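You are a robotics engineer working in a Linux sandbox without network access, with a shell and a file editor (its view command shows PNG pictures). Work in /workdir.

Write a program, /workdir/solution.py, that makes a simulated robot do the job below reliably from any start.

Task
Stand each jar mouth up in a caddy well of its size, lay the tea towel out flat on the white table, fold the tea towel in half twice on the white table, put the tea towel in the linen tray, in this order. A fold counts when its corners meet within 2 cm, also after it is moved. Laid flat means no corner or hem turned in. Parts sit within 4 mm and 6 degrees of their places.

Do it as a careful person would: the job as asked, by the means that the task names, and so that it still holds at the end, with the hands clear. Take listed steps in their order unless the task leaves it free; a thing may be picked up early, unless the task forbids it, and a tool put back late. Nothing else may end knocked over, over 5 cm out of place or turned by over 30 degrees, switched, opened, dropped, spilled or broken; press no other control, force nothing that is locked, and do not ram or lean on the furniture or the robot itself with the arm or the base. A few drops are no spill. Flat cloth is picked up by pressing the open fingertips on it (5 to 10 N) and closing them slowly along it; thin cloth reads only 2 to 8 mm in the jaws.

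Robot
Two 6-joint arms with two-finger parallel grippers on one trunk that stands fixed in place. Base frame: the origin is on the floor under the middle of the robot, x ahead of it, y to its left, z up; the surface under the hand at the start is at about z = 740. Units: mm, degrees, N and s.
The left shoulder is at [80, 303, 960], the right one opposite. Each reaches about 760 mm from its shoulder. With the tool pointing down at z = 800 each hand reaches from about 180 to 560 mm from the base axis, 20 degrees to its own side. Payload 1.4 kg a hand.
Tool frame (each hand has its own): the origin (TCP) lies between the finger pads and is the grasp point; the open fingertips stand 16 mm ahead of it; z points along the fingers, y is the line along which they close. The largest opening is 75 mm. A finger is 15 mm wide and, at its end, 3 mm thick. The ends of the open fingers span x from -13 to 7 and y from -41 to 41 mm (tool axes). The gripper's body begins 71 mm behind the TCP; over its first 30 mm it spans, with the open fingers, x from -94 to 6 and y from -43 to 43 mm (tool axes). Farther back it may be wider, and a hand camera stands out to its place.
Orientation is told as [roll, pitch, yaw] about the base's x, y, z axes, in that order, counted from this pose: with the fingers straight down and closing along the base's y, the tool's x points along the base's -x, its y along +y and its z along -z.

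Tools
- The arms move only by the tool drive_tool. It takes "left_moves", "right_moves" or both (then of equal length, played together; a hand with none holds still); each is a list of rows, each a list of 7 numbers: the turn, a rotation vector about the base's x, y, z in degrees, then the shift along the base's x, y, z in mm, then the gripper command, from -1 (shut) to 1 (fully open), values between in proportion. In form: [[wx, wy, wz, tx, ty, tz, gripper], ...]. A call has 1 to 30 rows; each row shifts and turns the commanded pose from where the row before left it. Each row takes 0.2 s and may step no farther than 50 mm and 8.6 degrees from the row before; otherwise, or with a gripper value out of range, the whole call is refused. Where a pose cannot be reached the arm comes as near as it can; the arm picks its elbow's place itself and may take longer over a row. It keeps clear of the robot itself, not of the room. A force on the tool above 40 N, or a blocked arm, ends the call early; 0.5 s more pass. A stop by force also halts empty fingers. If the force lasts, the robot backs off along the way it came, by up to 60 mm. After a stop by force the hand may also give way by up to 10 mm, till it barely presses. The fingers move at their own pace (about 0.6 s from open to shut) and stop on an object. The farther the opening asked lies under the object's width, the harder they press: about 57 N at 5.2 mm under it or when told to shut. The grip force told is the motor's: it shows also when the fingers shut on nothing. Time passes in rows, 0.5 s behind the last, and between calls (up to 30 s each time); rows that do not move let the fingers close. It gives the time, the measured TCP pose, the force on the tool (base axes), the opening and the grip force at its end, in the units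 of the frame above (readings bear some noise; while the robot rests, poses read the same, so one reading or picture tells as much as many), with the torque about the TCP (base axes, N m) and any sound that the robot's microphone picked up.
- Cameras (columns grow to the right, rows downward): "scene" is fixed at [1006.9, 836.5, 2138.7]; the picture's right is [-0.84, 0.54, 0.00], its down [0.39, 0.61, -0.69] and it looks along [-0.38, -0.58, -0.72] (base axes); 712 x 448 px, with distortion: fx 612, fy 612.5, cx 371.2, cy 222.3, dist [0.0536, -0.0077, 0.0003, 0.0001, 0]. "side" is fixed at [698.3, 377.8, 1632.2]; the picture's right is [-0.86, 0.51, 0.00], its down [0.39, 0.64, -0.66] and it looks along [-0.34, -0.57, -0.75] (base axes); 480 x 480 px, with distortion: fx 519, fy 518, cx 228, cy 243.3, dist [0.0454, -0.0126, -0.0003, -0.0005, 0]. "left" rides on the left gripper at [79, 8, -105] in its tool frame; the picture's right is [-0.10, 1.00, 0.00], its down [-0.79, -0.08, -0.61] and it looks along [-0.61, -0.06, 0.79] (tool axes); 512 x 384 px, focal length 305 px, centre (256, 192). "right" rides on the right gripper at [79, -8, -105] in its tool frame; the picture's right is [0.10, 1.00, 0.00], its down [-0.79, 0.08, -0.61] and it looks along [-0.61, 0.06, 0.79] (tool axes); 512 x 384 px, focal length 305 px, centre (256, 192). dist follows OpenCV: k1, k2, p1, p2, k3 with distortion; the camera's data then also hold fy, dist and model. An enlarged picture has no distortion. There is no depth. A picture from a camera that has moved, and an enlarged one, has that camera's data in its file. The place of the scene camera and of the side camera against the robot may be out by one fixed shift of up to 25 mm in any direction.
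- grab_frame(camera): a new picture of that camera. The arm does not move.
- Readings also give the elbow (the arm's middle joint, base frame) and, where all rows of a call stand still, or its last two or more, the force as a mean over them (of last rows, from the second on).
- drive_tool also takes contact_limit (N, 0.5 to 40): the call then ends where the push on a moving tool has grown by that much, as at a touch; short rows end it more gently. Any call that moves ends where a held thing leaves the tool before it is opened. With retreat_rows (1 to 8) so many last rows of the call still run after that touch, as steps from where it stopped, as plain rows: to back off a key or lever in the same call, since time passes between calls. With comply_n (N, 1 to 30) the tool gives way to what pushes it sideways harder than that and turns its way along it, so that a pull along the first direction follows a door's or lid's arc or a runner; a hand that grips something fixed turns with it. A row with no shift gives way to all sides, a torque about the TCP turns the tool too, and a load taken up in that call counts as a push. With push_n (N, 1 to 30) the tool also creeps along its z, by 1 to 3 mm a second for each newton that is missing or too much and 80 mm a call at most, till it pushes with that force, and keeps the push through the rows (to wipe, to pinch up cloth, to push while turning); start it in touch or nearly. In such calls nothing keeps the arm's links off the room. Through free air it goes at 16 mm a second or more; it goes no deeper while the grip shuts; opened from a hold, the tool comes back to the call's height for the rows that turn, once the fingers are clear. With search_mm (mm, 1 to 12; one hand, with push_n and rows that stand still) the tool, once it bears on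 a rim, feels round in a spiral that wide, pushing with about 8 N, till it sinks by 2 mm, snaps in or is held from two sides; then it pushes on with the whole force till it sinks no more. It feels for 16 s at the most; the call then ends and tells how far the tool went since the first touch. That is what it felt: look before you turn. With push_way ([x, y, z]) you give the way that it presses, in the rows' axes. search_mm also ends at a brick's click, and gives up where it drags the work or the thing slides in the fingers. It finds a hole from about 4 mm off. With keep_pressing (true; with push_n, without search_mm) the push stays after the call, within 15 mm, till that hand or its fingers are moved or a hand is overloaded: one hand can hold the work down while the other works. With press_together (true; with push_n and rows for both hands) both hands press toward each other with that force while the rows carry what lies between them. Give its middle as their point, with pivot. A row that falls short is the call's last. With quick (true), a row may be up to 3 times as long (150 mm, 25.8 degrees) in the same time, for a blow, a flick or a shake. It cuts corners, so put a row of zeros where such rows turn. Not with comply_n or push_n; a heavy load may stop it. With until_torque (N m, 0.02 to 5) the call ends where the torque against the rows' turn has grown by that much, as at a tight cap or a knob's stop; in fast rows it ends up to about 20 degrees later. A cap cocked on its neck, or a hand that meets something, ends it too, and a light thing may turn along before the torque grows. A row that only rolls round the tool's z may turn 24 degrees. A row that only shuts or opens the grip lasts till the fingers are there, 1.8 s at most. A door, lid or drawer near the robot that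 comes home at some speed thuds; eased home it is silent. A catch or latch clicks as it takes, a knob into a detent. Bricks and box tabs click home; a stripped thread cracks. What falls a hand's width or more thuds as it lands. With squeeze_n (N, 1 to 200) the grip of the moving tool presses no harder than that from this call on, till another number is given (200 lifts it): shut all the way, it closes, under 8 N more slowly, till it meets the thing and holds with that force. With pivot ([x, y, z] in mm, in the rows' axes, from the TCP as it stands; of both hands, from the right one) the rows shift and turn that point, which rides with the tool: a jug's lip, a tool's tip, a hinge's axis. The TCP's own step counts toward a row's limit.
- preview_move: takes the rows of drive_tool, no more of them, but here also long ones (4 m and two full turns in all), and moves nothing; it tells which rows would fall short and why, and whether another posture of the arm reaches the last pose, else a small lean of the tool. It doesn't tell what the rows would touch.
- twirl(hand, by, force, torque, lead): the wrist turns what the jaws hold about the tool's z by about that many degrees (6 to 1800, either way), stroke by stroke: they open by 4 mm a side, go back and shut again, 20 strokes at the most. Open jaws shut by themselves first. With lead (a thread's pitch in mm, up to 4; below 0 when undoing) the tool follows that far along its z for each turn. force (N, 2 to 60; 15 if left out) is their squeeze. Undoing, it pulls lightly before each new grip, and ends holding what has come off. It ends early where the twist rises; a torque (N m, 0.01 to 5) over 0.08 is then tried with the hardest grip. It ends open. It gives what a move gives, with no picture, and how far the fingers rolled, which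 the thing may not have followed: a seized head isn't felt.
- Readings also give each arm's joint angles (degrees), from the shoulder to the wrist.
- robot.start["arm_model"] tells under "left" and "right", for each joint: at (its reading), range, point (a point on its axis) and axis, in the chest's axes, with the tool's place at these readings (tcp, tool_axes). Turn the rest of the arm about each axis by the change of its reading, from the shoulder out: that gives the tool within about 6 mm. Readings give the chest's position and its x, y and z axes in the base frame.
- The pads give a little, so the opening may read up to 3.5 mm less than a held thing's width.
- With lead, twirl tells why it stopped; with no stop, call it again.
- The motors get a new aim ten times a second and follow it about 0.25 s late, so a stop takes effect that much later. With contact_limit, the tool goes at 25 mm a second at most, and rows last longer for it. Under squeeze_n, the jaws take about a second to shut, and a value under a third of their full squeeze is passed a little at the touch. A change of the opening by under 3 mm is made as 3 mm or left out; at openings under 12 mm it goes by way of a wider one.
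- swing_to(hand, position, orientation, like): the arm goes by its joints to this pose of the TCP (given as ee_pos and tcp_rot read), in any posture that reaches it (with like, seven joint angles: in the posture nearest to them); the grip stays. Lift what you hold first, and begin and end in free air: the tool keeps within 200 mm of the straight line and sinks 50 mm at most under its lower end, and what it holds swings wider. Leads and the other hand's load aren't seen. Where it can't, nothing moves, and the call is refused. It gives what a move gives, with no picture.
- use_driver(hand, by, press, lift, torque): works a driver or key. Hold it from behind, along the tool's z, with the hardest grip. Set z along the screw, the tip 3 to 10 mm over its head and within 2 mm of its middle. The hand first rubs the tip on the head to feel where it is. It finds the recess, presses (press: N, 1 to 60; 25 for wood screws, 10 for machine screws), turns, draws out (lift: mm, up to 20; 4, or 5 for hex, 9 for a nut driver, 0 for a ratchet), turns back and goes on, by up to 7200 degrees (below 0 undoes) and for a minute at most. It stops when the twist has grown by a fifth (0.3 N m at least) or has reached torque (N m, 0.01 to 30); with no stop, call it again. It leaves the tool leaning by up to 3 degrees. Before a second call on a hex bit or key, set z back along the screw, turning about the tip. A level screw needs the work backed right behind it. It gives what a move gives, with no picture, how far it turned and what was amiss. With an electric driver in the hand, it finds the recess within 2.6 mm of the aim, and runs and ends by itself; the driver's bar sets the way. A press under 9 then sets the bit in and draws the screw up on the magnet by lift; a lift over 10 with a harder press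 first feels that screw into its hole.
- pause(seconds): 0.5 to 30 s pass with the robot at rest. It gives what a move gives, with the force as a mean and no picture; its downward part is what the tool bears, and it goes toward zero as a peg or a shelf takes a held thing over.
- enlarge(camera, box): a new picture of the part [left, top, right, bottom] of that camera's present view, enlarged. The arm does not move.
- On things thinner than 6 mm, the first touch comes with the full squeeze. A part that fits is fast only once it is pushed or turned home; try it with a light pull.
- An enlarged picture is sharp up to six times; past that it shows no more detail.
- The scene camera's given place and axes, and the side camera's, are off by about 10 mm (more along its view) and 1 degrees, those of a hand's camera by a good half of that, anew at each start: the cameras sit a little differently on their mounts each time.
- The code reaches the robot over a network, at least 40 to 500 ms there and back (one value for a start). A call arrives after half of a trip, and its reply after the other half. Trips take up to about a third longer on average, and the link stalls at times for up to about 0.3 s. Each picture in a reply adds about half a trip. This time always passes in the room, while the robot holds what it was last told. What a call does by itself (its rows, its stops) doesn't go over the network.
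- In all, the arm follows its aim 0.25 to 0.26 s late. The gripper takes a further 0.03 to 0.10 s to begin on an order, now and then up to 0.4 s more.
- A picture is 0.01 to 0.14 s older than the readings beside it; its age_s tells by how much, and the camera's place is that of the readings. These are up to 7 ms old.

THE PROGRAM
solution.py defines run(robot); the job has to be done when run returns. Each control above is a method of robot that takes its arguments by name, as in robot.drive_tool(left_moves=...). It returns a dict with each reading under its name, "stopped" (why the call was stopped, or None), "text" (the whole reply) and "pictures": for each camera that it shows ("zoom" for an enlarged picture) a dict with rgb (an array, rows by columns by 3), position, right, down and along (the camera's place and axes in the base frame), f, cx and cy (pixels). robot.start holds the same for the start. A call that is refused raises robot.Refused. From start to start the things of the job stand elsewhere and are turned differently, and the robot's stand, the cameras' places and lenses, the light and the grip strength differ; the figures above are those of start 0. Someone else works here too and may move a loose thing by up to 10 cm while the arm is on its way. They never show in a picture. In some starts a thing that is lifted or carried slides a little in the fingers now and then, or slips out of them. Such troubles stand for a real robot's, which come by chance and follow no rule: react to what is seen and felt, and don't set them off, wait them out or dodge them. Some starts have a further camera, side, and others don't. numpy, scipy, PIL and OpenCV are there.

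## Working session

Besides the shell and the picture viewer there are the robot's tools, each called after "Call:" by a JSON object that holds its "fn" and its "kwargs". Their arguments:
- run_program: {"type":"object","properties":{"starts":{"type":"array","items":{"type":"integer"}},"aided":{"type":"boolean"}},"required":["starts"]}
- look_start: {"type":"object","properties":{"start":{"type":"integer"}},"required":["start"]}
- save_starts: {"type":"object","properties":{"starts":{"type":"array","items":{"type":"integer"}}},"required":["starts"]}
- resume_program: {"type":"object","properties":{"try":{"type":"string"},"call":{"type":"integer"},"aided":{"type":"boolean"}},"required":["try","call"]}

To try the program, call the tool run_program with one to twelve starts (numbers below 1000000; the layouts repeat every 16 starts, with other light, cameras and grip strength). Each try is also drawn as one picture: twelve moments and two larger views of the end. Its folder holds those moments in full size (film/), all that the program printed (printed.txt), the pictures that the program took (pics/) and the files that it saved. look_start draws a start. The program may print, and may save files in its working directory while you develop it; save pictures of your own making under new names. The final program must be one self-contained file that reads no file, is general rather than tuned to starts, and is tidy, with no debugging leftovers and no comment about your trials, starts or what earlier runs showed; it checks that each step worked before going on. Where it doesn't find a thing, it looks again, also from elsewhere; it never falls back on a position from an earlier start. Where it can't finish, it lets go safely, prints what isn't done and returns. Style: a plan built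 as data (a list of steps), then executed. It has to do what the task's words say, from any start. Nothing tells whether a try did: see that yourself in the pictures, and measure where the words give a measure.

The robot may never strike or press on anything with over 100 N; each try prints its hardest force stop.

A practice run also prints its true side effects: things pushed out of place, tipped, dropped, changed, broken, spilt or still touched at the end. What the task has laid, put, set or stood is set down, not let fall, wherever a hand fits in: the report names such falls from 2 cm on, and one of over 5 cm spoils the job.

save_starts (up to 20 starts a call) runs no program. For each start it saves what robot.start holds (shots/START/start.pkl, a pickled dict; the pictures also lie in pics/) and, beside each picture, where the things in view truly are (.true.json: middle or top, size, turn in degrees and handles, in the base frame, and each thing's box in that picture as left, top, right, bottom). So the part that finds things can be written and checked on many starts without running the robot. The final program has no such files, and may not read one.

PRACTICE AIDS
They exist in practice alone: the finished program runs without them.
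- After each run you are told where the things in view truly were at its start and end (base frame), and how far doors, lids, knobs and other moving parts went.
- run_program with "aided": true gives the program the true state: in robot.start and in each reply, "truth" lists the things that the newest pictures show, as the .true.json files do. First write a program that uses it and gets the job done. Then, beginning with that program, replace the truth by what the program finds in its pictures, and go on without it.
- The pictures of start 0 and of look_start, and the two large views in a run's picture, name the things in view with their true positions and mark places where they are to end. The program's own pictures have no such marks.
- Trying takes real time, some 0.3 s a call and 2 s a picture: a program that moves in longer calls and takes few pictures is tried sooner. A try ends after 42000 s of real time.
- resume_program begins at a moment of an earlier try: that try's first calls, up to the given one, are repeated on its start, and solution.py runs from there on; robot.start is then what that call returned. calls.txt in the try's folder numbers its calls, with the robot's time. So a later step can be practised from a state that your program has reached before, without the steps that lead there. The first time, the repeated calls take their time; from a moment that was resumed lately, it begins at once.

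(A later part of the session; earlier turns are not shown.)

```bash
cd /workdir; ls runs/107_start86; grep -h "pinch\|lift" runs/094_*/out.txt | grep -B1 -A1 "2\.[0-9], 6" | cut -c1-170 | head -60
```

```text
calls.txt
film
film.png
film1.png
log.pk
out.txt
pics
printed.txt
solution.py
t009.pk
t009.png
[496 1286s r3516 c195] pinch ([[10, -22, 12], [3, 19, 7]], [('l', 2.7, 26), ('r', 2.7, 14)], [[694, -288, 4], [594, 4, 52], [391, -75, 10], [511, -359, 3]], [313, 308, 19
[519 1356s r3735 c207] pinch ([[6, -21, 13], [-3, 16, 7]], [('l', 2.7, 7), ('r', 2.0, 6)], [[622, -398, 1], [416, -145, 24], [219, -175, 26], [324, -445, 20]], [327, 290,
[544 1444s r3950 c228] pinch ([[-1, 14, 6], [22, -22, 12]], [('r', 2.0, 10), ('l', 2.3, 34)], [[599, -320, 11], [454, -76, 3], [195, -153, 1], [356, -471, 6]], [284, 356,
--
[675 1809s r4838 c283] pinch ([[-3, 7, 7], [25, -14, 11]], [('r', 2.3, 18), ('l', 2.3, 18)], [[670, -273, 17], [400, -64, 2], [197, -268, 1], [491, -508, 17]], [343, 380,
[722 1948s r5155 c305] pinch ([[15, -26, 22], [-13, 17, 13]], [('l', 2.7, 11), ('r', 2.0, 6)], [[639, -166, 6], [275, -171, 17], [201, -391, 11], [573, -471, 18]], [364, 
[751 2043s r5450 c324] pinch ([[8, -7, 21], [-9, 2, 5]], [('l', 2.3, 25), ('r', 2.7, 19)], [[404, -86, 2], [209, -154, 1], [302, -400, 1], [623, -249, 3]], [207, 355, 273
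--
[233 479s r1032 c44] pinch ([[-1, 28, 7], [-2, -21, 2]], [('r', 3.5, 16), ('l', 2.6, 18)], [[235, 184, -12], [218, -117, 10], [518, -79, 3], [512, 127, 6]], [303, 206, 28
[259 548s r1227 c55] pinch ([[6, -16, 9], [2, 24, 11]], [('l', 3.5, 60), ('r', 2.6, 60)], [[434, 124, 10], [403, -119, 4], [699, -89, 3], [688, 138, 1]], [246, 228, 254, 
[285 622s r1473 c65] pinch ([[-3, 28, 7], [3, -20, 6]], [('r', 3.5, 21), ('l', 3.2, 60)], [[283, 160, 1], [261, -97, 6], [524, -94, 1], [479, 122, 17]], [258, 222, 200, 2
--
[364 839s r2104 c98] pinch ([[11, -16, 5], [-3, 16, 9]], [('l', 2.9, 15), ('r', 1.7, 23)], [[404, 72, 16], [481, -98, 10], [766, -134, 24], [676, 154, 1]], [186, 303, 285
[391 911s r2301 c109] pinch ([[-7, 25, 5], [0, -13, 0]], [('r', 2.6, 18), ('l', 2.0, 60)], [[253, 186, 7], [306, -88, 3], [596, -124, 7], [525, 166, 20]], [279, 299, 273,
[415 981s r2488 c122] pinch ([[-2, -19, 6], [-5, 25, 10]], [('l', 2.6, 20), ('r', 2.0, 60)], [[322, 186, 32], [372, -132, 9], [684, -116, 1], [590, 223, 3]], [322, 351, 2
[447 1068s r2670 c135] pinch ([[2, 18, 7], [-5, -21, -1]], [('r', 2.3, 20), ('l', 2.6, 24)], [[284, 219, 10], [301, -166, 2], [591, -139, 17], [543, 158, 11]], [385, 301,
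--
[681 1720s r4228 c246] pinch ([[0, -17, 10], [-4, 26, 9]], [('l', 2.6, 16), ('r', 2.6, 27)], [[321, 200, 24], [378, -131, 10], [687, -114, 1], [591, 243, 1]], [335, 369, 
[703 1783s r4364 c258] pinch ([[-1, 18, 4], [-4, -14, 3]], [('r', 2.0, 60), ('l', 2.0, 60)], [[287, 230, 9], [289, -150, 2], [598, -129, 5], [543, 178, 21]], [380, 312, 2
[727 1852s r4540 c270] pinch ([[-1, -18, 10], [-1, 21, 11]], [('l', 2.3, 9), ('r', 2.6, 13)], [[328, 194, 33], [370, -129, 10], [681, -119, 1], [585, 234, 3]], [326, 365,
[760 1939s r4730 c283] pinch ([[3, 19, 6], [-7, -19, 2]], [('r', 2.3, 9), ('l', 2.6, 22)], [[295, 228, 9], [304, -156, 1], [596, -143, 12], [559, 180, 12]], [384, 326, 26
[794 2028s r4942 c296] pinch ([[4, -30, 11], [-1, 26, 12]], [('l', 2.9, 7), ('r', 2.3, 60)], [[322, 178, 24], [397, -148, 13], [696, -113, 1], [588, 238, 1]], [335, 367, 
[819 2098s r5140 c308] pinch ([[0, 18, 5], [-6, -21, 4]], [('r', 2.6, 17), ('l', 2.6, 22)], [[284, 230, 9], [289, -146, 1], [556, -122, 5], [506, 192, 13]], [376, 317, 22
[852 2177s r5307 c321] pinch ([[-5, -22, 11], [-2, 25, 11]], [('l', 2.0, 60), ('r', 2.3, 60)], [[321, 187, 25], [383, -152, 13], [687, -122, 1], [589, 230, 1]], [344, 365
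[193 395s r529 c24] pinch ([[4, -2, 10], [1, -3, 6]], [('r', 2.6, 18), ('l', 2.2, 36)], [[525, 2, 1], [437, -131, 18], [485, -79, 22], [586, 79, 1]], [161, 189, 98, 72, 9
--
[400 946s r1830 c118] pinch ([[-6, -25, 10], [-1, 26, 6]], [('l', 2.0, 12), ('r', 2.7, 14)], [[308, -77, 24], [656, -134, 1], [701, 165, 8], [338, 168, 36]], [353, 363, 2
[426 1014s r2015 c128] pinch ([[-5, -23, 13], [-11, 19, 8]], [('l', 2.0, 10), ('r', 2.7, 6)], [[270, -107, 15], [568, -158, 1], [518, 108, 8], [280, 132, 40]], [302, 241,
[452 1086s r2236 c139] pinch ([[0, 6, 4], [21, -8, 14]], [('r', 2.3, 8), ('l', 2.0, 12)], [[251, -124, 20], [449, -113, 2], [614, 53, 3], [307, 148, 40]], [199, 323, 279,
--
[658 1665s r3888 c191] pinch ([[13, 13, 15], [5, -17, 19]], [('r', 2.5, 15), ('l', 2.2, 55)], [[281, -138, 1], [575, -92, 15], [572, 144, 33], [318, 112, 1]], [298, 258, 
[696 1762s r4124 c203] pinch ([[-10, -23, 15], [-2, 30, 16]], [('l', 2.7, 6), ('r', 2.5, 20)], [[291, -108, 11], [673, -153, 1], [690, 151, 7], [331, 134, 29]], [384, 360
[722 1840s r4314 c213] pinch ([[3, 38, 17], [4, -24, 9]], [('r', 1.8, 55), ('l', 2.7, 8)], [[275, -147, 1], [578, -76, 16], [581, 157, 11], [261, 145, 9]], [312, 321, 292
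--
[681 1677s r3379 c210] pinch ([[7, 14, 12], [4, -5, 7]], [('r', 3.0, 10), ('l', 2.4, 18)], [[418, 159, 4], [401, 147, 1], [427, -166, 5], [417, -156, 1]], [22, 15, 315, 3
[704 1742s r3567 c220] pinch ([[2, -21, 8], [3, 29, 10]], [('l', 2.4, 6), ('r', 2.8, 10)], [[600, 88, 2], [515, 105, 7], [521, -137, 20], [504, -135, 1]], [87, 26, 243, 2
[731 1817s r3767 c230] pinch ([[8, 27, 11], [5, -17, 13]], [('r', 2.4, 20), ('l', 2.2, 23)], [[612, 123, 13], [250, 154, 7], [242, -152, 9], [602, -129, 16]], [363, 361, 
--
[547 1415s r3835 c124] pinch ([[-4, -14, 15], [-2, 22, 12]], [('l', 3.2, 14), ('r', 2.4, 26)], [[367, 89, 5], [421, -59, 1], [224, -63, 8], [340, 90, 3]], [157, 192, 27, 
[573 1488s r4151 c132] pinch ([[-9, -22, 12], [-2, 23, 11]], [('l', 2.6, 60), ('r', 2.8, 10)], [[327, 112, 21], [447, 56, 1], [252, -53, 9], [340, 89, 1]], [134, 167, 33,
[596 1557s r4379 c142] pinch ([[-7, 1, 12], [6, -1, 9]], [('r', 2.0, 60), ('l', 1.8, 60)], [[312, 79, 8], [454, 66, 1], [254, -51, 1], [363, 68, 1]], [143, 161, 53, 232, 
[620 1629s r4591 c152] pinch ([[-1, -20, 12], [-9, 20, 8]], [('l', 2.8, 60), ('r', 1.8, 60)], [[292, 49, 1], [543, 140, 1], [676, -97, 1], [324, -111, 12]], [267, 353, 16
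[645 1708s r4830 c162] pinch ([[-3, 23, 4], [-1, -15, 10]], [('r', 2.2, 14), ('l', 2.8, 14)], [[228, 87, 1], [557, 105, 2], [542, -52, 22], [211, -91, 1]], [329, 334, 179
--
[490 1363s r2741 c124] pinch ([[-1, 2, 7], [5, -9, 11]], [('r', 2.4, 8), ('l', 2.7, 12)], [[394, -156, 1], [348, -131, 11], [390, 177, 1], [392, 161, 4]], [54, 16, 317, 3
[517 1446s r2989 c133] pinch ([[0, -17, 10], [3, 19, 8]], [('l', 2.7, 17), ('r', 2.0, 6)], [[518, -121, 1], [512, -82, 16], [597, 163, 1], [537, 133, 30]], [42, 73, 256, 
[558 1561s r3445 c144] pinch ([[-2, -1, 10], [0, -4, 12]], [('r', 2.7, 13), ('l', 1.7, 52)], [[311, -81, 9], [250, -184, 9], [441, -13, 5], [254, 195, 17]], [120, 280, 28
--
[818 2077s r5253 c254] pinch ([[6, 16, 8], [3, -15, 6]], [('r', 1.9, 53), ('l', 1.9, 53)], [[243, 159, 1], [616, 159, 1], [632, -125, 24], [265, -153, 1]], [373, 369, 313
[857 2183s r5519 c267] pinch ([[-1, 2, 6], [-3, 4, 3]], [('r', 2.9, 6), ('l', 3.1, 8)], [[325, 172, 1], [678, 161, 3], [675, -155, 3], [331, -142, 1]], [353, 345, 314, 31
[231 449s r643 c30] pinch ([[2, -2, 13], [3, -5, 13]], [('r', 3.5, 59), ('l', 2.3, 22)], [[513, -18, 1], [444, -144, 1], [492, -42, 42], [544, 68, 1]], [143, 129, 92, 120
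```

```bash
cd /workdir; python3 -c "
import cv2
a=cv2.imread('runs/107_start86/film1.png'); print(a.shape); cv2.imwrite('view/a.png',a)"
```

```text
(468, 1560, 3)
```

View /workdir/view/a.png

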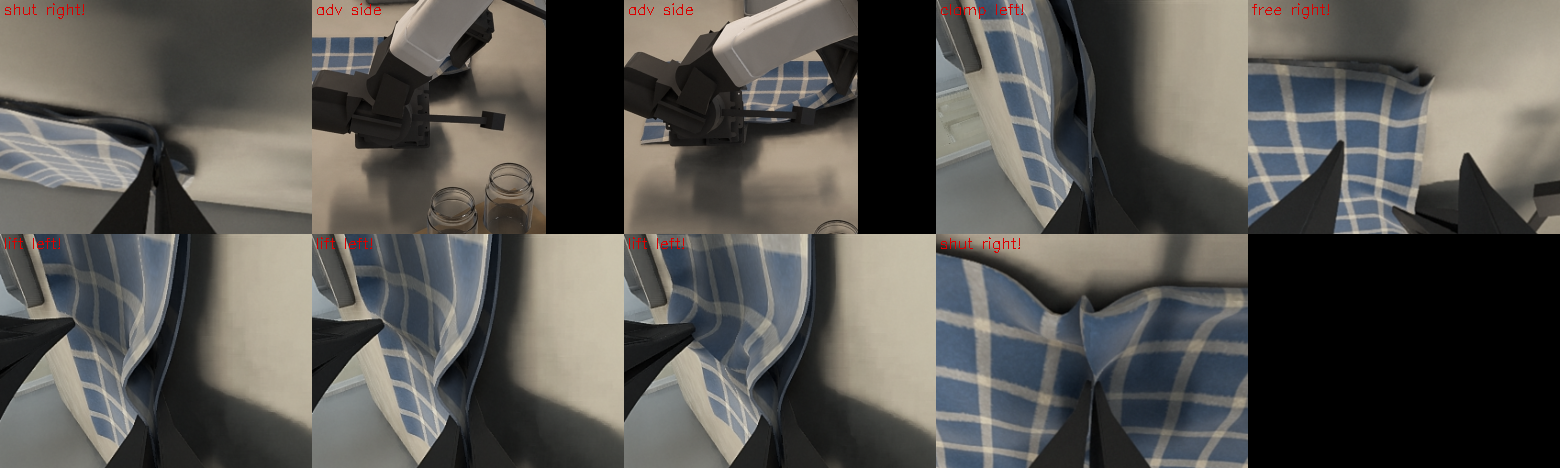

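```bash
cd /workdir; python3 - <<'E'
import pickle,numpy as np
f=open('runs/107_start86/log.pk','rb'); L=[]
while True:
    try: L.append(pickle.load(f))
    except EOFError: break
for k in range(38,len(L)):
    r=L[k][2]
    if 'right_ee_pos' in r: print(k,L[k][0],len(L[k][1].get('right_moves',[])),r['time'],r['right_ee_pos'],r['right_tcp_rot'],r['right_width'],r['right_grip_force'],r['right_ft_force'],r['stopped'])
E
for d in runs/094_* runs/092_* runs/076_*; do grep -A8 "HAUL Doubling" $d/out.txt | grep " pinch\|TROUBLE" | cut -c1-120 | sed "s|^|$d |" | cut -c6-; done
```

```text
39 drive_tool 16 834.3 [499.9, -127.7, 828.6] [6.3, -9.6, 81.2] 72.0 0.1 [-5.9, -2.0, -0.9] None
41 drive_tool 5 836.7 [494.4, -118.8, 776.8] [6.3, -9.6, 81.6] 72.0 0.0 [1.2, 0.0, 1.1] None
42 drive_tool 8 839.2 [493.9, -118.1, 759.2] [6.3, -9.5, 81.4] 72.0 0.0 [0.5, 0.1, 14.2] None
43 drive_tool 4 841.1 [504.3, -116.9, 757.1] [3.7, -9.9, 81.8] 34.8 1.5 [1.3, -0.7, 13.2] None
44 drive_tool 5 843.0 [504.5, -116.0, 760.2] [3.7, -9.9, 81.8] 34.6 0.0 [1.9, 1.0, -1.6] None
45 drive_tool 2 844.2 [502.4, -120.2, 766.9] [4.3, -9.6, 81.5] 34.6 0.0 [-0.7, 0.0, -2.1] None
46 drive_tool 2 845.5 [505.8, -120.0, 768.2] [3.7, -10.0, 81.5] 34.6 0.1 [-0.7, -0.3, -2.3] None
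47 drive_tool 2 847.1 [506.9, -119.7, 768.6] [3.5, -10.1, 81.5] 0.0 46.6 [-0.2, 0.0, -0.8] None
48 drive_tool 5 849.0 [503.0, -121.0, 773.8] [4.3, -9.8, 81.6] 0.0 46.7 [-0.1, 0.3, -1.7] None
50 drive_tool 4 851.2 [494.5, -122.5, 775.4] [6.4, -9.3, 81.2] 0.0 45.8 [-1.3, -0.2, -1.2] None
51 drive_tool 2 852.9 [494.7, -122.1, 776.6] [6.5, -9.4, 81.2] 72.0 0.1 [0.2, 0.9, -1.4] None
52 drive_tool 3 854.4 [493.6, -118.5, 777.8] [6.5, -9.6, 81.5] 72.0 0.0 [1.5, -0.2, -0.9] None
53 drive_tool 8 856.8 [493.4, -119.9, 758.3] [5.7, -8.4, 81.8] 71.6 0.0 [-1.7, 0.3, 14.4] None
54 drive_tool 5 858.6 [496.7, -119.5, 774.0] [6.4, -9.2, 81.1] 72.0 0.0 [-0.7, -1.0, -1.4] None
55 drive_tool 7 860.9 [495.5, -119.6, 759.3] [6.5, -9.2, 81.2] 71.6 0.1 [-0.1, 0.4, 16.8] None
56 drive_tool 4 863.6 [507.6, -119.6, 756.7] [3.8, -9.9, 81.9] 35.2 0.4 [-0.6, 0.1, 14.1] None
57 drive_tool 5 865.6 [508.3, -120.0, 760.0] [3.7, -10.0, 82.1] 35.2 0.4 [0.6, -0.9, -1.8] None
58 drive_tool 2 866.8 [504.9, -115.3, 769.0] [3.8, -10.1, 82.3] 35.2 0.0 [0.9, 0.3, -1.1] None
59 drive_tool 2 868.5 [503.3, -116.0, 769.3] [4.2, -9.9, 82.2] 0.0 45.0 [-1.0, -0.1, 0.6] None
60 drive_tool 5 870.4 [501.6, -116.1, 775.9] [4.5, -10.0, 82.2] 0.0 44.9 [-0.6, -0.6, -0.9] None
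62 drive_tool 4 872.5 [494.2, -116.7, 776.6] [6.4, -9.8, 81.7] 0.0 45.4 [-1.6, -1.0, -0.8] None
63 drive_tool 2 874.2 [494.4, -116.4, 779.2] [6.5, -9.7, 81.6] 72.0 0.0 [-1.3, 0.3, -0.3] None
64 drive_tool 3 875.6 [495.9, -117.8, 778.4] [5.9, -9.4, 81.7] 72.0 0.1 [4.5, 1.5, -1.1] None
65 drive_tool 8 878.0 [493.0, -117.8, 758.8] [6.3, -9.2, 81.6] 72.0 0.1 [-5.1, -1.9, 15.8] None
66 drive_tool 4 879.7 [504.0, -117.4, 756.6] [3.6, -9.6, 82.1] 36.0 1.8 [1.4, 1.0, 14.0] None
67 drive_tool 5 881.6 [503.1, -117.5, 761.2] [4.0, -9.5, 82.0] 35.6 0.0 [1.9, 1.2, -1.1] None
68 drive_tool 2 883.0 [506.3, -117.4, 769.0] [2.9, -9.5, 82.2] 35.6 0.1 [1.3, 0.3, -1.4] None
69 drive_tool 2 884.8 [507.2, -116.0, 771.0] [2.7, -9.7, 82.3] 1.8 59.7 [-0.3, 0.5, -0.8] None
70 drive_tool 5 886.7 [506.2, -116.5, 776.3] [2.8, -9.6, 82.3] 1.8 59.9 [-0.3, 0.2, -2.2] None
73 drive_tool 30 894.6 [263.4, -57.2, 917.1] [5.5, -8.5, 84.6] 1.8 59.9 [1.2, 2.8, 0.2] None
74 drive_tool 1 895.7 [263.3, -57.3, 917.1] [5.5, -8.5, 84.6] 1.8 60.1 [2.1, 2.1, 0.5] None
75 drive_tool 23 901.2 [264.6, -58.2, 918.8] [5.6, -11.2, 84.9] 1.8 59.9 [2.1, 4.9, 1.1] None
094_start85 [843 2113s r4370 c273] pinch ([[1, 13, 11]], [('r', 45.6, 0), ('l', 3.3, 11)], [[321, -88, 10], [325, -73, 35], [615, -8
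094_start85 [855 2138s r4548 c273] haul TROUBLE the finger does not get under the towel
094_start85 [855 2138s r4548 c273] haul TROUBLE the finger does not get under the towel
094_start86 [322 791s r1411 c71] pinch ([[-1, -17, 7]], [('l', 46.2, 0), ('r', 3.6, 24)], [[396, 45, 19], [383, 36, 1], [673, 31, 1]
094_start86 [364 876s r1810 c71] pinch ([[11, -1, 17]], [('l', 1.4, 60), ('r', 1.8, 60)], [[381, 71, 4], [369, 58, 1], [644, 22, 1],
094_start88 [505 1276s r2848 c152] pinch ([[7, -16, 11]], [('l', 46.1, 0), ('r', 3.1, 52)], [[381, 8, 1], [405, 4, 19], [664, 21, 12
094_start88 [541 1344s r3280 c152] pinch ([[11, 1, 17]], [('l', 1.9, 53), ('r', 1.9, 53)], [[356, 13, 3], [375, 17, 5], [638, 20, 8]
092_start69 [557 1424s r2365 c165] pinch ([[5, 15, 13]], [('r', 46.1, 0), ('l', 2.6, 21)], [[335, -57, 9], [350, -73, 26], [624, -86
092_start69 [582 1479s r2524 c166] pinch ([[11, 0, 18]], [('r', 1.9, 56), ('l', 1.9, 56)], [[319, -90, 5], [326, -95, 1], [619, -70,
092_start69 [912 2426s r4311 c282] pinch ([[-7, -17, 10]], [('l', 46.2, 0), ('r', 2.7, 56)], [[304, -48, 21], [316, -53, 21], [617, 
092_start69 [950 2502s r4570 c283] pinch ([[9, 2, 23]], [('l', 2.4, 56), ('r', 1.9, 56)], [[302, -29, 1], [328, -20, 3], [602, -64, 
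092_start70 [388 909s r1663 c96] pinch ([[15, 13, 13]], [('r', 46.3, 0), ('l', 3.2, 13)], [[648, -70, 1], [655, -70, 1], [373, 10, 2
092_start70 [417 966s r1890 c97] pinch ([[10, -1, 17]], [('r', 2.5, 60), ('l', 1.8, 60)], [[663, -45, 1], [651, -46, 2], [356, -25, 
076_start33 [311 646s r985 c64] pinch ([[0, -18, 8]], [('l', 46.3, 0), ('r', 7.0, 51)], [[326, 65, 41], [349, 61, 2], [632, 90, 1], 
076_start33 [334 695s r1159 c65] pinch ([[5, -2, 14]], [('l', 2.3, 60), ('r', 2.9, 60)], [[328, 109, 16], [348, 93, 1], [634, 65, 1]
076_start34 [304 596s r1005 c60] pinch ([[-3, -13, 9]], [('l', 45.6, 0), ('r', 3.6, 19)], [[338, 41, 9], [356, 51, 1], [639, 58, 1],
076_start34 [328 638s r1171 c61] pinch ([[8, 2, 18]], [('l', 2.4, 54), ('r', 2.8, 54)], [[350, 56, 9], [341, 65, 1], [637, 29, 1], [
076_start37 [530 1215s r2157 c143] pinch ([[5, -18, 11]], [('l', 46.2, 0), ('r', 2.9, 12)], [[627, -78, 1], [607, -72, 8], [316, -84
076_start37 [555 1262s r2313 c144] pinch ([[12, -3, 21]], [('l', 2.3, 56), ('r', 1.9, 56)], [[624, -83, 1], [595, -82, 8], [314, -70
076_start38 [460 1009s r1725 c101] pinch ([[6, -20, 14]], [('l', 45.8, 0), ('r', 2.9, 12)], [[335, -13, 13], [343, -14, 14], [633, -
076_start38 [518 1124s r2049 c101] pinch TROUBLE the fingers do not catch the towel
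076_start38 [518 1124s r2049 c101] haul TROUBLE the fingers do not catch the towel
076_start38 [554 1197s r2147 c111] pinch ([[3, -25, 13]], [('l', 46.1, 0), ('r', 3.2, 60)], [[326, -12, 16], [330, -13, 32], [624, -
076_start38 [579 1248s r2312 c112] pinch ([[9, 1, 21]], [('l', 2.6, 60), ('r', 2.6, 60)], [[344, 49, 1], [347, 41, 10], [607, -23, 1
076_start40 [810 1824s r3179 c208] pinch ([[-2, -19, 11]], [('l', 45.6, 0), ('r', 3.5, 10)], [[325, -3, 26], [376, -41, 1], [628, -1
076_start40 [844 1891s r3378 c209] pinch ([[8, -3, 16]], [('l', 1.6, 53), ('r', 2.0, 53)], [[298, -6, 12], [389, -58, 1], [629, -45,
076_start47 [437 1117s r1713 c133] pinch ([[-4, -12, 10]], [('l', 45.6, 0), ('r', 3.0, 24)], [[590, -62, 1], [579, -102, 3], [295, -
076_start47 [458 1162s r1848 c134] pinch ([[6, -3, 19]], [('l', 1.9, 60), ('r', 1.8, 60)], [[583, -69, 1], [566, -114, 3], [302, -71
076_start47 [872 2256s r4209 c261] pinch ([[3, -16, 11]], [('l', 45.4, 0), ('r', 3.8, 14)], [[314, -30, 26], [321, -34, 40], [616, -
076_start47 [896 2308s r4409 c261] pinch ([[11, -2, 17]], [('l', 3.0, 60), ('r', 2.6, 60)], [[320, 16, 3], [316, -13, 25], [604, -86
```

```bash
cd /workdir; python3 dev/t96.py 094 | cut -c1-200 | head -70; python3 dev/t91.py 094 092 | cut -c1-160 | head -50
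```

```text
start82 248 sides [390, 308, 387, 303] diag 495 493 z [8, 1, 1, 15] top [0, 3] grip off [3, 9] c1.0 gap51 turn-1 r [ 
      pinch moved [[22, -7], [-14, 0], [20, -2], [-14, 2]] -3, 0, 9], [-2, -4, 8 ['2.9', '2.6']
       out -22 in   3 z  8/ 1 | out -35 in   0 z 15/ 1  sides [312, 209, 318, 210]  L 29@16 -0@12 n2 c2/3 L 25@12 3@12 n3 c1/0
       out -24 in   2 z  8/ 1 | out -22 in   0 z 15/ 1  sides [314, 211, 312, 203]  L 19@12 -0@12 n1 c2/3 L 29@16 2@12 n1 c1/0
       out -16 in   4 z 11/ 1 | out -25 in   0 z 15/ 1  sides [301, 206, 315, 208]  L 21@12 -0@12 n2 c2/3 L 20@12 3@12 n1 c1/0
       out -18 in   1 z 11/ 1 | out -19 in   8 z 18/ 1  sides [307, 205, 314, 191]  L 9@12 -0@12 n1 c2/3 L 19@16 0@12 n2 c1/0
       out -13 in   4 z 16/ 1 | out -21 in   8 z 18/ 1  sides [304, 199, 311, 198]  L 11@12 -0@12 n1 c2/3 L 12@12 -0@12 n1 c1/0
       out -11 in   8 z 18/ 1 | out -23 in   6 z 18/ 1  sides [307, 196, 305, 197]  L 10@12 -0@12 n1 c2/3 L 9@12 -0@12 n2 c1/0
       out -13 in   6 z 18/ 1 | out -14 in   9 z 18/ 1  sides [306, 195, 318, 190]  L 5@12 -0@12 n1 c2/3 L 47@16 -0@12 n1 c1/0 FAILED
start82 565 sides [381, 311, 380, 308] diag 495 486 z [1, 4, 6, 1] top [1, 2] grip off [8, 2] c1.0 gap56 turn3 r [ 4
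      pinch moved [[23, 0], [-9, 0], [24, 3], [-12, 3]] -1, 0, 9], [-2, 2, 5 ['2.9', '2.6']
       out -33 in   2 z  7/ 7 | out -26 in  -4 z 11/14  sides [297, 212, 320, 212]  L 24@24 3@12 n8 c2/3 L 23@12 2@12 n1 c0/1
       out -34 in   2 z  6/ 8 | out -12 in  -8 z  8/14  sides [296, 213, 320, 202]  L 14@20 3@12 n12 c2/3 L 25@12 2@12 n1 c1/0
       out -14 in   2 z  7/ 7 | out -16 in  -9 z  9/14  sides [302, 197, 322, 208]  L 18@28 -0@12 n12 c2/3 L 17@20 2@12 n1 c0/1
       out -23 in   0 z  6/ 7 | out   0 in -15 z  8/ 8  sides [309, 203, 321, 196]  L 11@28 -0@12 n17 c2/3 L 25@12 1@12 n1 c1/0
       out -17 in   2 z  5/ 7 | out -10 in -12 z  7/14  sides [304, 205, 309, 211]  L 24@28 0@12 n14 c2/3 L 52@12 1@12 n1 c1/0 FAILED
start82 919 sides [383, 306, 382, 299] diag 498 477 z [7, 8, 1, 7] top [1, 2] grip off [10, 10] c1.0 gap46 turn-5 r [4
      pinch moved [[18, 1], [-15, -1], [29, -5], [-23, -14]] -4, -1, 7], [-3, 4, 7 ['3.1', '2.9']
       out  28 in  16 z 13/ 5 | out -38 in -38 z  2/ 1  sides [178, 315, 178, 310]  L 23@40 -0@12 n30 c3/2 L 30@12 10@12 n1 c0/1 FAILED

start83 502 sides [376, 305, 383, 305] diag 479 495 z [10, 1, 6, 9] top [0, 3] grip off [2, 9] c1.4 gap49 turn4 r [ 5
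      pinch moved [[34, -17], [-23, 4], [22, -12], [-28, 9]] -2, -2, 6], [1, 0, 9 ['2.7', '2.7']
       out  -1 in   0 z 13/11 | out -12 in  -3 z 14/ 1  sides [312, 197, 310, 192]  L 10@16 -0@12 n3 c2/3 L 14@20 6@12 n14 c1/0
       out   4 in   4 z 17/13 | out -12 in  -3 z 14/ 1  sides [308, 196, 313, 198]  L 10@20 -0@12 n2 c2/3 L 43@24 4@12 n13 c1/0
       out   5 in   3 z 16/13 | out -12 in  -4 z 14/ 1  sides [305, 193, 314, 195]  L 11@24 1@12 n7 c2/3 L 8@24 10@20 n18 c1/0
       out   5 in   3 z 17/14 | out -13 in  -5 z 13/ 1  sides [184, 309, 201, 309] 
start83 887 sides [387, 309, 388, 309] diag 494 496 z [19, 1, 9, 9] top [1, 2] grip off [12, 9] c1.3 gap61 turn-2 r [ 
      pinch moved [[21, 0], [-17, 7], [19, 0], [-20, 0]] 1, 1, 6], [-7, 1, 5 ['2.7', '2.7']
       out -18 in  -9 z  1/ 1 | out   5 in  17 z 12/ 4  sides [200, 304, 182, 322]  L -0@12 15@16 n1 c3/2 L 16@24 -0@12 n10 c0/1
start84 847 sides [392, 293, 381, 310] diag 501 478 z [1, 1, 4, 10] top [0, 3] grip off [7, 12] c1.4 gap60 turn2 r [ 4
      pinch moved [[34, -10], [-24, -10], [13, -8], [-25, 4]] -1, 5, 7], [6, -5, 13 ['2.8', '8.4']
       out  -7 in -20 z 13/17 | out  -6 in  10 z 13/ 1  sides [315, 199, 308, 186]  L 4@12 10@12 n1 c2/3 L 9@20 1@12 n9 c0/1
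       out  -2 in -11 z 15/16 | out -10 in   7 z 13/ 1  sides [314, 192, 303, 186]  L 5@12 4@12 n1 c2/3 L 6@28 0@12 n2 c0/1 FAILED

start85 529 sides [372, 310, 385, 306] diag 491 485 z [1, 1, 7, 9] top [1, 2] grip off [9, 10] c2.4 gap24 turn-1 r [ 
      pinch moved [[25, -8], [-14, 2], [28, -8], [-22, -5]] -5, -2, 6], [1, -4, 7 ['2.8', '2.1']
       out   0 in  21 z  3/ 6 | out -13 in -16 z  7/ 1  sides [192, 306, 190, 315]  L 8@36 -0@12 n10 c3/2 L 35@12 15@12 n1 c1/0
       out  12 in  23 z  1/ 8 | out -13 in -16 z  7/ 1  sides [311, 191, 311, 189]  L 34@16 13@12 n11 c1/0 L 8@36 -0@12 n1 c3/2
       out  23 in  23 z  1/10 | out -12 in -17 z  7/ 1  sides [312, 193, 310, 188]  L -0@12 23@32 n20 c1/0 L 8@36 -0@12 n11 c3/2
       out  17 in  12 z  1/ 5 | out  -9 in -14 z  9/ 1  sides [307, 198, 307, 179]  L -0@12 12@32 n14 c1/0 L 5@32 -0@12 n3 c3/2
       out  14 in   5 z  1/ 4 | out  -3 in  -7 z  9/ 1  sides [306, 195, 308, 179]  L -0@12 50@28 n3 c1/0 L 1@12 1@12 n1 c3/2 FAILED
start85 753 sides [381, 308, 381, 304] diag 493 483 z [1, 8, 6, 6] top [1, 2] grip off [11, 10] c2.2 gap25 turn1 r [ 4
      pinch moved [[23, -8], [-20, 0], [49, -8], [-25, -5]] 0, -2, 7], [0, -1, 9 ['2.6', '3.3']
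       out  -3 in  12 z 13/ 1 | out -12 in  -8 z  9/ 2  sides [185, 309, 188, 309]  L 12@24 -0@12 n9 c3/2 L 6@12 10@20 n1 c0/1
       out  -3 in  12 z 13/ 1 | out  -6 in  -6 z  7/ 1  sides [188, 303, 188, 307]  L 4@16 -0@12 n5 c3/2 L 6@12 6@12 n1 c0/1
       out   4 in  11 z 13/ 1 | out   9 in  -4 z  7/ 1  sides [307, 186, 299, 173] 
start85 950 sides [388, 309, 387, 300] diag 497 488 z [5, 1, 12, 3] top [1, 2] grip off [15, 12] c2.5 gap23 turn-1 r [ 
      pinch moved [[23, 0], [-28, 8], [23, -1], [-30, -6]] -2, 0, 4], [-2, -1, 12 ['2.8', '3.1']
       out -20 in  -2 z  3/ 1 | out  -7 in   6 z 13/ 1  sides [188, 309, 184, 313]  L 8@16 -0@12 n1 c3/2 L 20@12 0@12 n2 c0/1
start86 234 sides [388, 311, 394, 303] diag 499 495 z [10, 4, 1, 1] top [0, 3] grip off [5, 5] c1.1 gap47 turn2 r [ 4
      pinch moved [[33, -13], [-19, 0], [16, -4], [-22, 1]] 3, 0, 7], [4, -1, 9 ['2.8', '2.8']
       out  -7 in -11 z  7/ 1 | out   9 in  10 z  2/ 2  sides [325, 191, 303, 206]  L 1@12 12@16 n9 c2/3 L 7@28 1@12 n1 c1/0
       out  12 in   3 z  6/ 1 | out   8 in  -3 z  3/ 1  sides [189, 306, 201, 303]  L -0@12 3@20 n2 c1/0 L -0@12 2@12 n1 c2/3
       out -14 in   5 z  6/ 1 | out  -8 in  -2 z  3/ 1  sides [315, 190, 308, 178] 

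start87 356 sides [389, 311, 382, 314] diag 492 501 z [1, 1, 9, 1] top [0, 3] grip off [7, 7] c1.0 gap52 turn3 r [46
      pinch moved [[25, -4], [-15, 14], [15, -1], [-32, 17]] 1, 4, 10], [-3, 1, 11 ['2.7', '2.7']
       out -22 in -12 z  5/11 | out -14 in   7 z  3/ 1  sides [317, 214, 313, 194]  L 13@12 5@12 n2 c2/3 L 30@24 2@12 n7 c0/1
       out -19 in  -5 z 11/ 7 | out -15 in   5 z  3/ 1  sides [311, 210, 318, 197]  L 14@12 6@12 n1 c2/3 L 22@20 1@12 n3 c1/0
       out -18 in  -5 z 14/10 | out -16 in   5 z  3/ 1  sides [204, 311, 199, 308]  L 20@24 2@12 n4 c1/0 L 14@12 4@12 n1 c2/3
       out -19 in  -6 z 10/10 | out -15 in   4 z  3/ 1  sides [203, 311, 194, 317]  L 22@28 3@12 n1 c1/0 L 14@12 6@12 n1 c2/3 FAILED

start88 439 sides [389, 305, 385, 308] diag 495 491 z [1, 9, 12, 1] top [1, 2] grip off [13, 14] c1.1 gap107 turn-0 r [
      pinch moved [[15, 0], [-17, 5], [20, 2], [-35, 8]] 5, -1, 7], [-6, -5, 9 ['2.6', '2.4']
       out   8 in   7 z 11/ 7 | out   3 in  -3 z 13/ 3  sides [197, 318, 183, 310]  L -0@12 2@16 n6 c0/1 L -0@12 -0@12 n3 c3/2
       out   8 in  12 z 11/ 7 | out  -1 in  -2 z 14/ 4  sides [194, 316, 180, 304] 
start88 841 sides [391, 308, 371, 314] diag 499 484 z [1, 3, 9, 1] top [0, 3] grip off [6, 12] c1.0 gap103 turn0 r [ 
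      pinch moved [[21, 5], [-16, 3], [13, 5], [-12, -4]] -1, 2, 6], [-3, 4, 3 ['2.9', '3.1']
094_start83 Doubling HOOK c18.8 gap53 turn-5 l [481  26]>[583  95] r [478 -97]>[565 -57] ids [2, 3, 1, 0]
   start   150  -7  1 |  155   7 13 | -154   3 14 | -150  -3 17 |
   pinch   136 -17  1 |  142  -2 11 | -144   5 13 | -148  49 33 |
   clamp    72 -18  1 |   80  -6 13 | -115 -20 17 | -146  37 27 |
    [634 1546s r3171 c195] haul TROUBLE the finger does not get under the towel
094_start85 Doubling HOOK c19.2 gap39 turn-5 r [466 -53]>[573 -85] l [443  54]>[555  52] ids [3, 2, 0, 1]
   start   151  -5  1 |  156   5  7 | -159  -2  1 | -147   2 13 |
   pinch   145  -9  1 |  150  -1  7 | -144  -8 10 | -140   7 35 |
   clamp   119 -16  1 |  128  -8 10 | -138 -15 31 | -147   7 54 |
    [855 2138s r4548 c273] haul TROUBLE the finger does not get under the towel
094_start86 Doubling HOOK c19.4 gap46 turn2 l [520   4]>[572  77] r [ 501 -109]>[554 -63] ids [2, 3, 1, 0]
   start   154   4  1 |  157  -4  3 | -158   7  1 | -152  -7  6 |
   pinch   153   3  1 |  152  -6  1 | -137  -1  1 | -124 -10 19 |
   clamp   117  -3  1 |  112 -10  1 | -120 -19 25 | -117 -18 63 |
   done    117  -3  1 |  112 -10  1 | -147 -30  1 | -126 -46  1 |
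   pinch   124  12  1 |  122   8  2 | -151 -23  1 | -139 -36  4 |
   final   -55  81  1 |  -59 -88  1 |  105  90  1 |    9 -82  5 | (outward, inward) [197, 169, 69, 160, 175, 243]
094_start88 Doubling HOOK c19.9 gap44 turn-2 l [512 -16]>[568  69] r [ 500 -133]>[550 -62] ids [3, 2, 0, 1]
   start   149  -1  4 |  152   1 14 | -157   4  7 | -144  -4 11 |
   pinch   150  -2  5 |  152  -1 12 | -131  -5  1 | -107   0 19 |
   clamp   123  -7  6 |  121  -6  9 | -138 -15 43 | -116  -2 61 |
   done    123  -7  6 |  121  -6  9 | -129 -22  2 | -116 -19  4 |
   pinch   127  -2  6 |  126  -2  8 | -156 -12  3 | -137 -15  5 |
   final   -22 -11  2 |  -25 -14  1 |   39  13  5 |    9  11  9 | (outward, inward) [30, 4, 66, 43, 70, 39]
092_start69 Doubling HOOK c19.4 gap31 turn-5 r [480 -56]>[573 -79] l [454  56]>[555  51] ids [3, 2, 0, 1]
   start   147   2 11 |  151  -2 16 | -150   0  1 | -148   0  3 |
   pinch   140  -3 11 |  144  -5 16 | -145  26  9 | -130  10 26 |
   clamp   141  -4 10 |  144  -7 15 | -158  -8 11 | -111  21 52 |
   done    141  -4 10 |  144  -7 15 | -159  -7 12 | -135  53 21 |
   pinch   141   8 11 |  139  11 16 | -161  -6  5 | -154 -11  1 |
   final   -44  27  3 |  -48 -70  1 |  106  83  5 |  -14 -40  1 | (outward, inward) [173, 97, 161, 46, 218, 73]
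092_start69 Doubling HOOK c21.9 gap51 turn6 l [466 -65]>[537  36] r [ 438 -183]>[ 519 -102] ids [2, 3, 1, 0]
   start   156 -10  1 |  137  10  1 | -134 -10 18 | -159  10  1 |
   pinch   155 -13  1 |  136   8  1 | -144  18 21 | -156  14 21 |
   clamp   143 -15  1 |  130   4  1 | -136  12 55 | -148   9 53 |
   done    143 -15  1 |  130   4  1 | -120 -23  2 | -148 -16  1 |
   pinch   142   6  6 |  128  13  1 | -135 -16  3 | -160  -4  1 |
   final    -7 -12  1 |  -11   1 15 |   -5   8 27 |   23   3 24 | (outward, inward) [28, 19, 35, 33, 40, 16]
092_start70 Doubling HOOK c18.9 gap47 turn8 r [504 -11]>[566 -75] l [504  97]>[548  49] ids [0, 1, 3, 2]
   start   138  -1  1 |  144   1  2 | -134  20  1 | -148 -20 20 |
   pinch   142   1  1 |  149   3  1 | -120  15  6 | -144  14 23 |
   clamp   143   3  1 |  130  -4  1 | -132   6 34 | -143  11 60 |
   done    143   3  1 |  130  -4  1 | -135 -16  1 | -150 -34 16 |
   pinch   151  29  1 |  140  25  2 | -135  -8  1 | -152 -24 10 |
   final    17 -10  5 |   -5 -14  2 |   -9  23  4 |   -2   1 16 | (outward, inward) [22, 26, 42, 20, 24, 37]
```

```bash
cd /workdir; for d in runs/094_*; do echo $d $(grep "STEP" $d/out.txt | sed 's/^\[[0-9]* \([0-9]*\)s[^]]*\] STEP/\1/; s/ the tea towel//; s/\[\[.*//; s/find the things on the table/survey/; s/stand the jars in the caddy/jars/; s/the corners of the folded tea towel do not meet/gaps/; s/FAILED does not come to lie flat/NOFLAT/' | grep "DONE\|FAIL\|NOFLAT" | tr '\n' ';'); done | cut -c1-420
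```

```text
runs/094_start80 90 DONE survey;292 DONE jars;1252 NOFLAT;1859 DONE lay out flat ;1903 FAILED gaps;
runs/094_start81 91 DONE survey;281 DONE jars;1176 NOFLAT;2052 NOFLAT;
runs/094_start82 104 DONE survey;338 DONE jars;540 DONE lay out flat ;975 FAILED gaps;1409 DONE lay out flat ;1730 FAILED gaps;2310 DONE lay out flat ;2509 FAILED gaps;
runs/094_start83 90 DONE survey;279 DONE jars;516 DONE lay out flat ;635 FAILED gaps;1144 DONE lay out flat ;1427 DONE fold in half ;1566 FAILED gaps;2226 DONE lay out flat ;
runs/094_start84 94 DONE survey;411 DONE jars;1370 NOFLAT;2186 DONE lay out flat ;2347 FAILED gaps;
runs/094_start85 95 DONE survey;288 DONE jars;656 DONE lay out flat ;709 FAILED gaps;1130 DONE lay out flat ;1207 FAILED gaps;1313 DONE lay out flat ;1612 FAILED gaps;1875 DONE lay out flat ;2021 DONE fold in half ;2152 FAILED gaps;2398 DONE lay out flat ;
runs/094_start86 109 DONE survey;338 DONE jars;535 DONE lay out flat ;696 DONE fold in half ;923 FAILED gaps;1914 NOFLAT;
runs/094_start87 125 DONE survey;376 DONE jars;886 DONE lay out flat ;1285 FAILED gaps;
runs/094_start88 99 DONE survey;303 DONE jars;1098 DONE lay out flat ;1188 DONE fold in half ;1494 DONE fold in half again ;1612 FAILED the folds have come apart;2135 DONE lay out flat ;
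runs/094_start89 112 DONE survey;650 FAILED not all jars are in their wells: no grip on a small jar keeps clear;
runs/094_start90 95 DONE survey;391 DONE jars;1274 DONE lay out flat ;1417 FAILED gaps;
runs/094_start91 116 DONE survey;302 DONE jars;1219 NOFLAT;
```

```bash
cd /workdir; python3 - <<'E'
import re,glob
for d in sorted(glob.glob('runs/094_*')):
    s=d[-2:]+': '
    for l in open(d+'/out.txt'):
        if 'STEP FAILED' in l: s+='\n    FAIL '
        elif 'STEP DONE' in l and 'tea' in l: s+='[%s] '%l.split('DONE ')[1][:4].strip()
        elif '] HAUL ' in l:
            w=l.split('] HAUL ')[1].split(); two=len(re.findall(r' [lr] \[',l))
            s+={'Spreading':'S','Haul':'H','Slide':'sl','Nudge':'n','Doubling':'D','Hooking':'','Towing':'T'}[w[0]]+(w[1][0].lower() if w[0] in('Spreading','Haul') else '')+('1' if two==1 and w[0]=='Haul' else '')
        elif 'TROUBLE' in l and 'haul' in l: s+='!'
        elif ' see_towel ' in l:
            m=re.search(r'area (\d\.\d+)',l); 
            if m: s+='%s '%m[1].replace('0.','.')
    print(s)
E
```

```text
80: .19 Ht1.33 St.57 St.49 Sc.28 St.40 Sc.95 Sc.70 Sc.52 Sc.58 Sc.82 St.51 Sc.50 
    FAIL Sc.91 Sc.89 Sc.60 Sc1.00 Sc.92 Sc.93 Sc.99 [lay] sl.92 
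    FAIL Sc.83 St!.54 
81: .20 St.43 Sc.72 Sc.78 Sc.63 Sc.80 Sc.64 Sc.79 Sc.87 Sc.98 Sc.97 Sc.97 Sc.88 
    FAIL Sc.99 Sc.94 Sc.98 Sc.90 Sc.99 Sc.95 Sc.98 Sc.99 Sc1.00 Sc1.00 Sc.98 Sc.83 
    FAIL Sc.97 Sc.97 
82: .19 St.59 Sc.99 [lay] Hm.55 n.54 n.53 n.51 n.50 n.50 n.49 
    FAIL St.41 Sc.40 St.60 Sc.83 Sc1.01 [lay] Hm.54 n.53 n.52 n.52 n.53 
    FAIL St.50 Sc.57 Sc.48 Sc.39 St.97 Sc.99 [lay] sl.96 Hm.46 
    FAIL 
83: .17 St.45 Sc.95 Sc.99 [lay] sl.98 
    FAIL Sc.84 Sc.99 Sc.98 Sc.77 Sc.62 Sc1.00 [lay] sl.98 Hm.50 n.50 n.49 [fold] sl.49 D!!.36 
    FAIL Sc.43 St.39 Sc.38 St!.39 Sc.44 St.94 Sc.90 Sc1.01 [lay] Hm.49 
84: .21 St.31 Sc.66 Sc.95 Sc.93 Sc.98 Sc1.00 Sc.69 Sc.99 Sc.76 Sc.99 Sc.69 Sc.99 
    FAIL Sc.71 Sc.99 Sc.69 Sc1.00 Sc.81 Sc.95 Sc1.01 Sc.76 Sc1.02 [lay] Hm.49 n.48 
    FAIL 
85: .18 St.51 Sc.96 Sc1.00 Sc1.01 [lay] sl.67 
    FAIL Sc.71 Sc.99 Sc.88 Sc.85 Sc1.02 [lay] sl.97 
    FAIL Sc.98 [lay] Hm.49 n.49 n.49 n.48 n.48 
    FAIL St.42 Sc.96 Sc.99 [lay] Hm.48 n.47 [fold] sl.45 D!!.44 
    FAIL St.51 Sc.95 Sc.99 [lay] Hm.48 
86: .20 St.43 Sc.99 [lay] Hm.51 n.49 [fold] sl.48 D.30 
    FAIL Sc.29 St.62 St.50 Sc.32 St.39 Sc.36 Sc.32 St.71 Sc.56 Sc.75 Sc.69 Sc.80 
    FAIL 
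87: .17 Sc.68 Sc.88 Sc.92 Sc1.01 Sc1.03 [lay] sl1.00 Hm.53 n.53 n.51 n.52 
    FAIL St.40 Sc.33 St.45 Sc.85 Sc.96 Sc.92 Sc1.00 Sc1.01 Sc.92 Sc1.01 Sc.86 
88: .19 St.28 St.68 Sc.82 Sc1.00 Sc.91 Sc1.01 Sc.91 Sc.98 Sc1.01 [lay] Hm.49 [fold] sl.48 D.24 n.25 n.24 n.25 [fold] sl.24 T.21 
    FAIL Ht1.15 St.17 St.33 St.62 Sc1.00 Sc.99 [lay] Hm.50 
89: 
    FAIL 
90: .18 St.46 Sc.64 Sc.53 St.64 Sc!.64 Sc.47 Sc.60 Sc.60 Sc.64 Sc.94 Sc1.00 [lay] Hm.49 n.49 
    FAIL St!.47 Sc.45 St.98 Sc.94 Sc.93 Sc.94 Sc.70 Sc.95 Sc.71 Sc.60 
91: .20 St.43 Sc.73 Sc.66 Sc.74 Sc.84 Sc.75 Sc.87 Sc.68 Sc.57 Sc.70 Sc.56 St.60 
    FAIL St.58 Sc.78 Sc.85 Sc.88 Sc.72 Sc.96 Sc!.94 Sc.84 Sc.66 Sc.71 Sc.55 
```

```bash
cd /workdir; cat dev/t90.py | head -30; python3 dev/t90.py 094 | cut -c1-200 | awk '/start8[34]|start9[01]|^8[34]|^9[01]/' | head -70; cat dev/pick.py
```

```text
# table of spread hauls: grips against true corners, outcome
import re,glob,sys,numpy as np,pickle
sys.path.insert(0,'/workdir/dev')
def rows(runs):
  for run in runs:
    for d in sorted(glob.glob(f'/workdir/runs/{run}_*')):
        last=None; haul=None; step=''
        for l in open(d+'/out.txt'):
            l=l.replace('array(','').replace('np.float64(','')
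            if 'STEP' in l and 'FAILED' not in l: step=l
            m=re.search(r"see_towel \('(t\d+)', 'area (\S+) seen \S+ rag (\d+)'.*'true', (\[.*?\]), (\[.*?\])\), 'err', (\[.*?\])\), (\S+?)\)",l)
            if m:
                cur=dict(tag=m[1],area=float(m[2]),rag=int(m[3]),gaps=eval(m[4]),z=np.array(eval(m[5])),err=np.array(eval(m[6])),open=float(m[7]),run=d.split('/')[-1])
                if haul and last and 'done' in haul: yield last,haul,cur
                last,haul=cur,None
            m=re.search(r"HAUL Haul (\w+) c(\S+) gap\S+ turn(\S+) (.*)",l)
            if m and 'lay the' in step:
                P=np.array([[float(x) for x in re.findall(r'-?\d+',s)] for s in re.split(r'[lr] ',m[4])[1:]])
                haul=dict(kind=m[1],cost=float(m[2]),turn=float(m[3]),start=P[:,:2],end=P[:,2:])
            if haul and ' done ' in l: haul['done']=np.array(eval(re.search(r'done (\[\[.*?\]\])',l)[1]))
            if haul and '] pinch ' in l and '[[' in l:
                m=re.findall(r'\[\[-?\d+, -?\d+, -?\d+\](?:, \[-?\d+, -?\d+, -?\d+\]){3}\]',l)
                if m: haul['pinched']=np.array(eval(m[0]))
if __name__=='__main__':
  R=[]
  for a,h,b in rows(sys.argv[1:]):
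    if len(h['start'])<2 or 'pinched' not in h: continue
    d=np.linalg.norm(h['pinched'][None,:,:2]-h['start'][:,None],axis=2); k=d.argmin(1); dd=d.min(1)
    e=h['end']; line=e[0]-e[1]; way=np.array([-line[1],line[0]]); way*=np.sign(way@(e.mean(0)-h['done'][:,:2].mean(0))); ang=np.degrees(np.arctan2(way[1],way[0]))
    if (k[0]-k[1])%2==1 and dd.max()<48:
# pick.py COLS RUN start:tag,tag ...
import sys,os,cv2,numpy as np
cols=int(sys.argv[1]); run=sys.argv[2]; ims=[]; H=min(449,1560//cols)
for a in sys.argv[3:]:
    s,tags=a.split(':')
    for t in tags.split(','):
        im=cv2.imread(f'/workdir/runs/{run}_start{s}/t{t}.png'); cv2.putText(im,f's{s}',(60,16),0,.6,(0,0,200),2); ims.append(cv2.resize(im,(H,H),interpolation=cv2.INTER_AREA))
ims+=[0*ims[0]]*(-len(ims)%cols); cv2.imwrite('/workdir/view/a.png',np.vstack([np.hstack(ims[i:i+cols]) for i in range(0,len(ims),cols)]))
```

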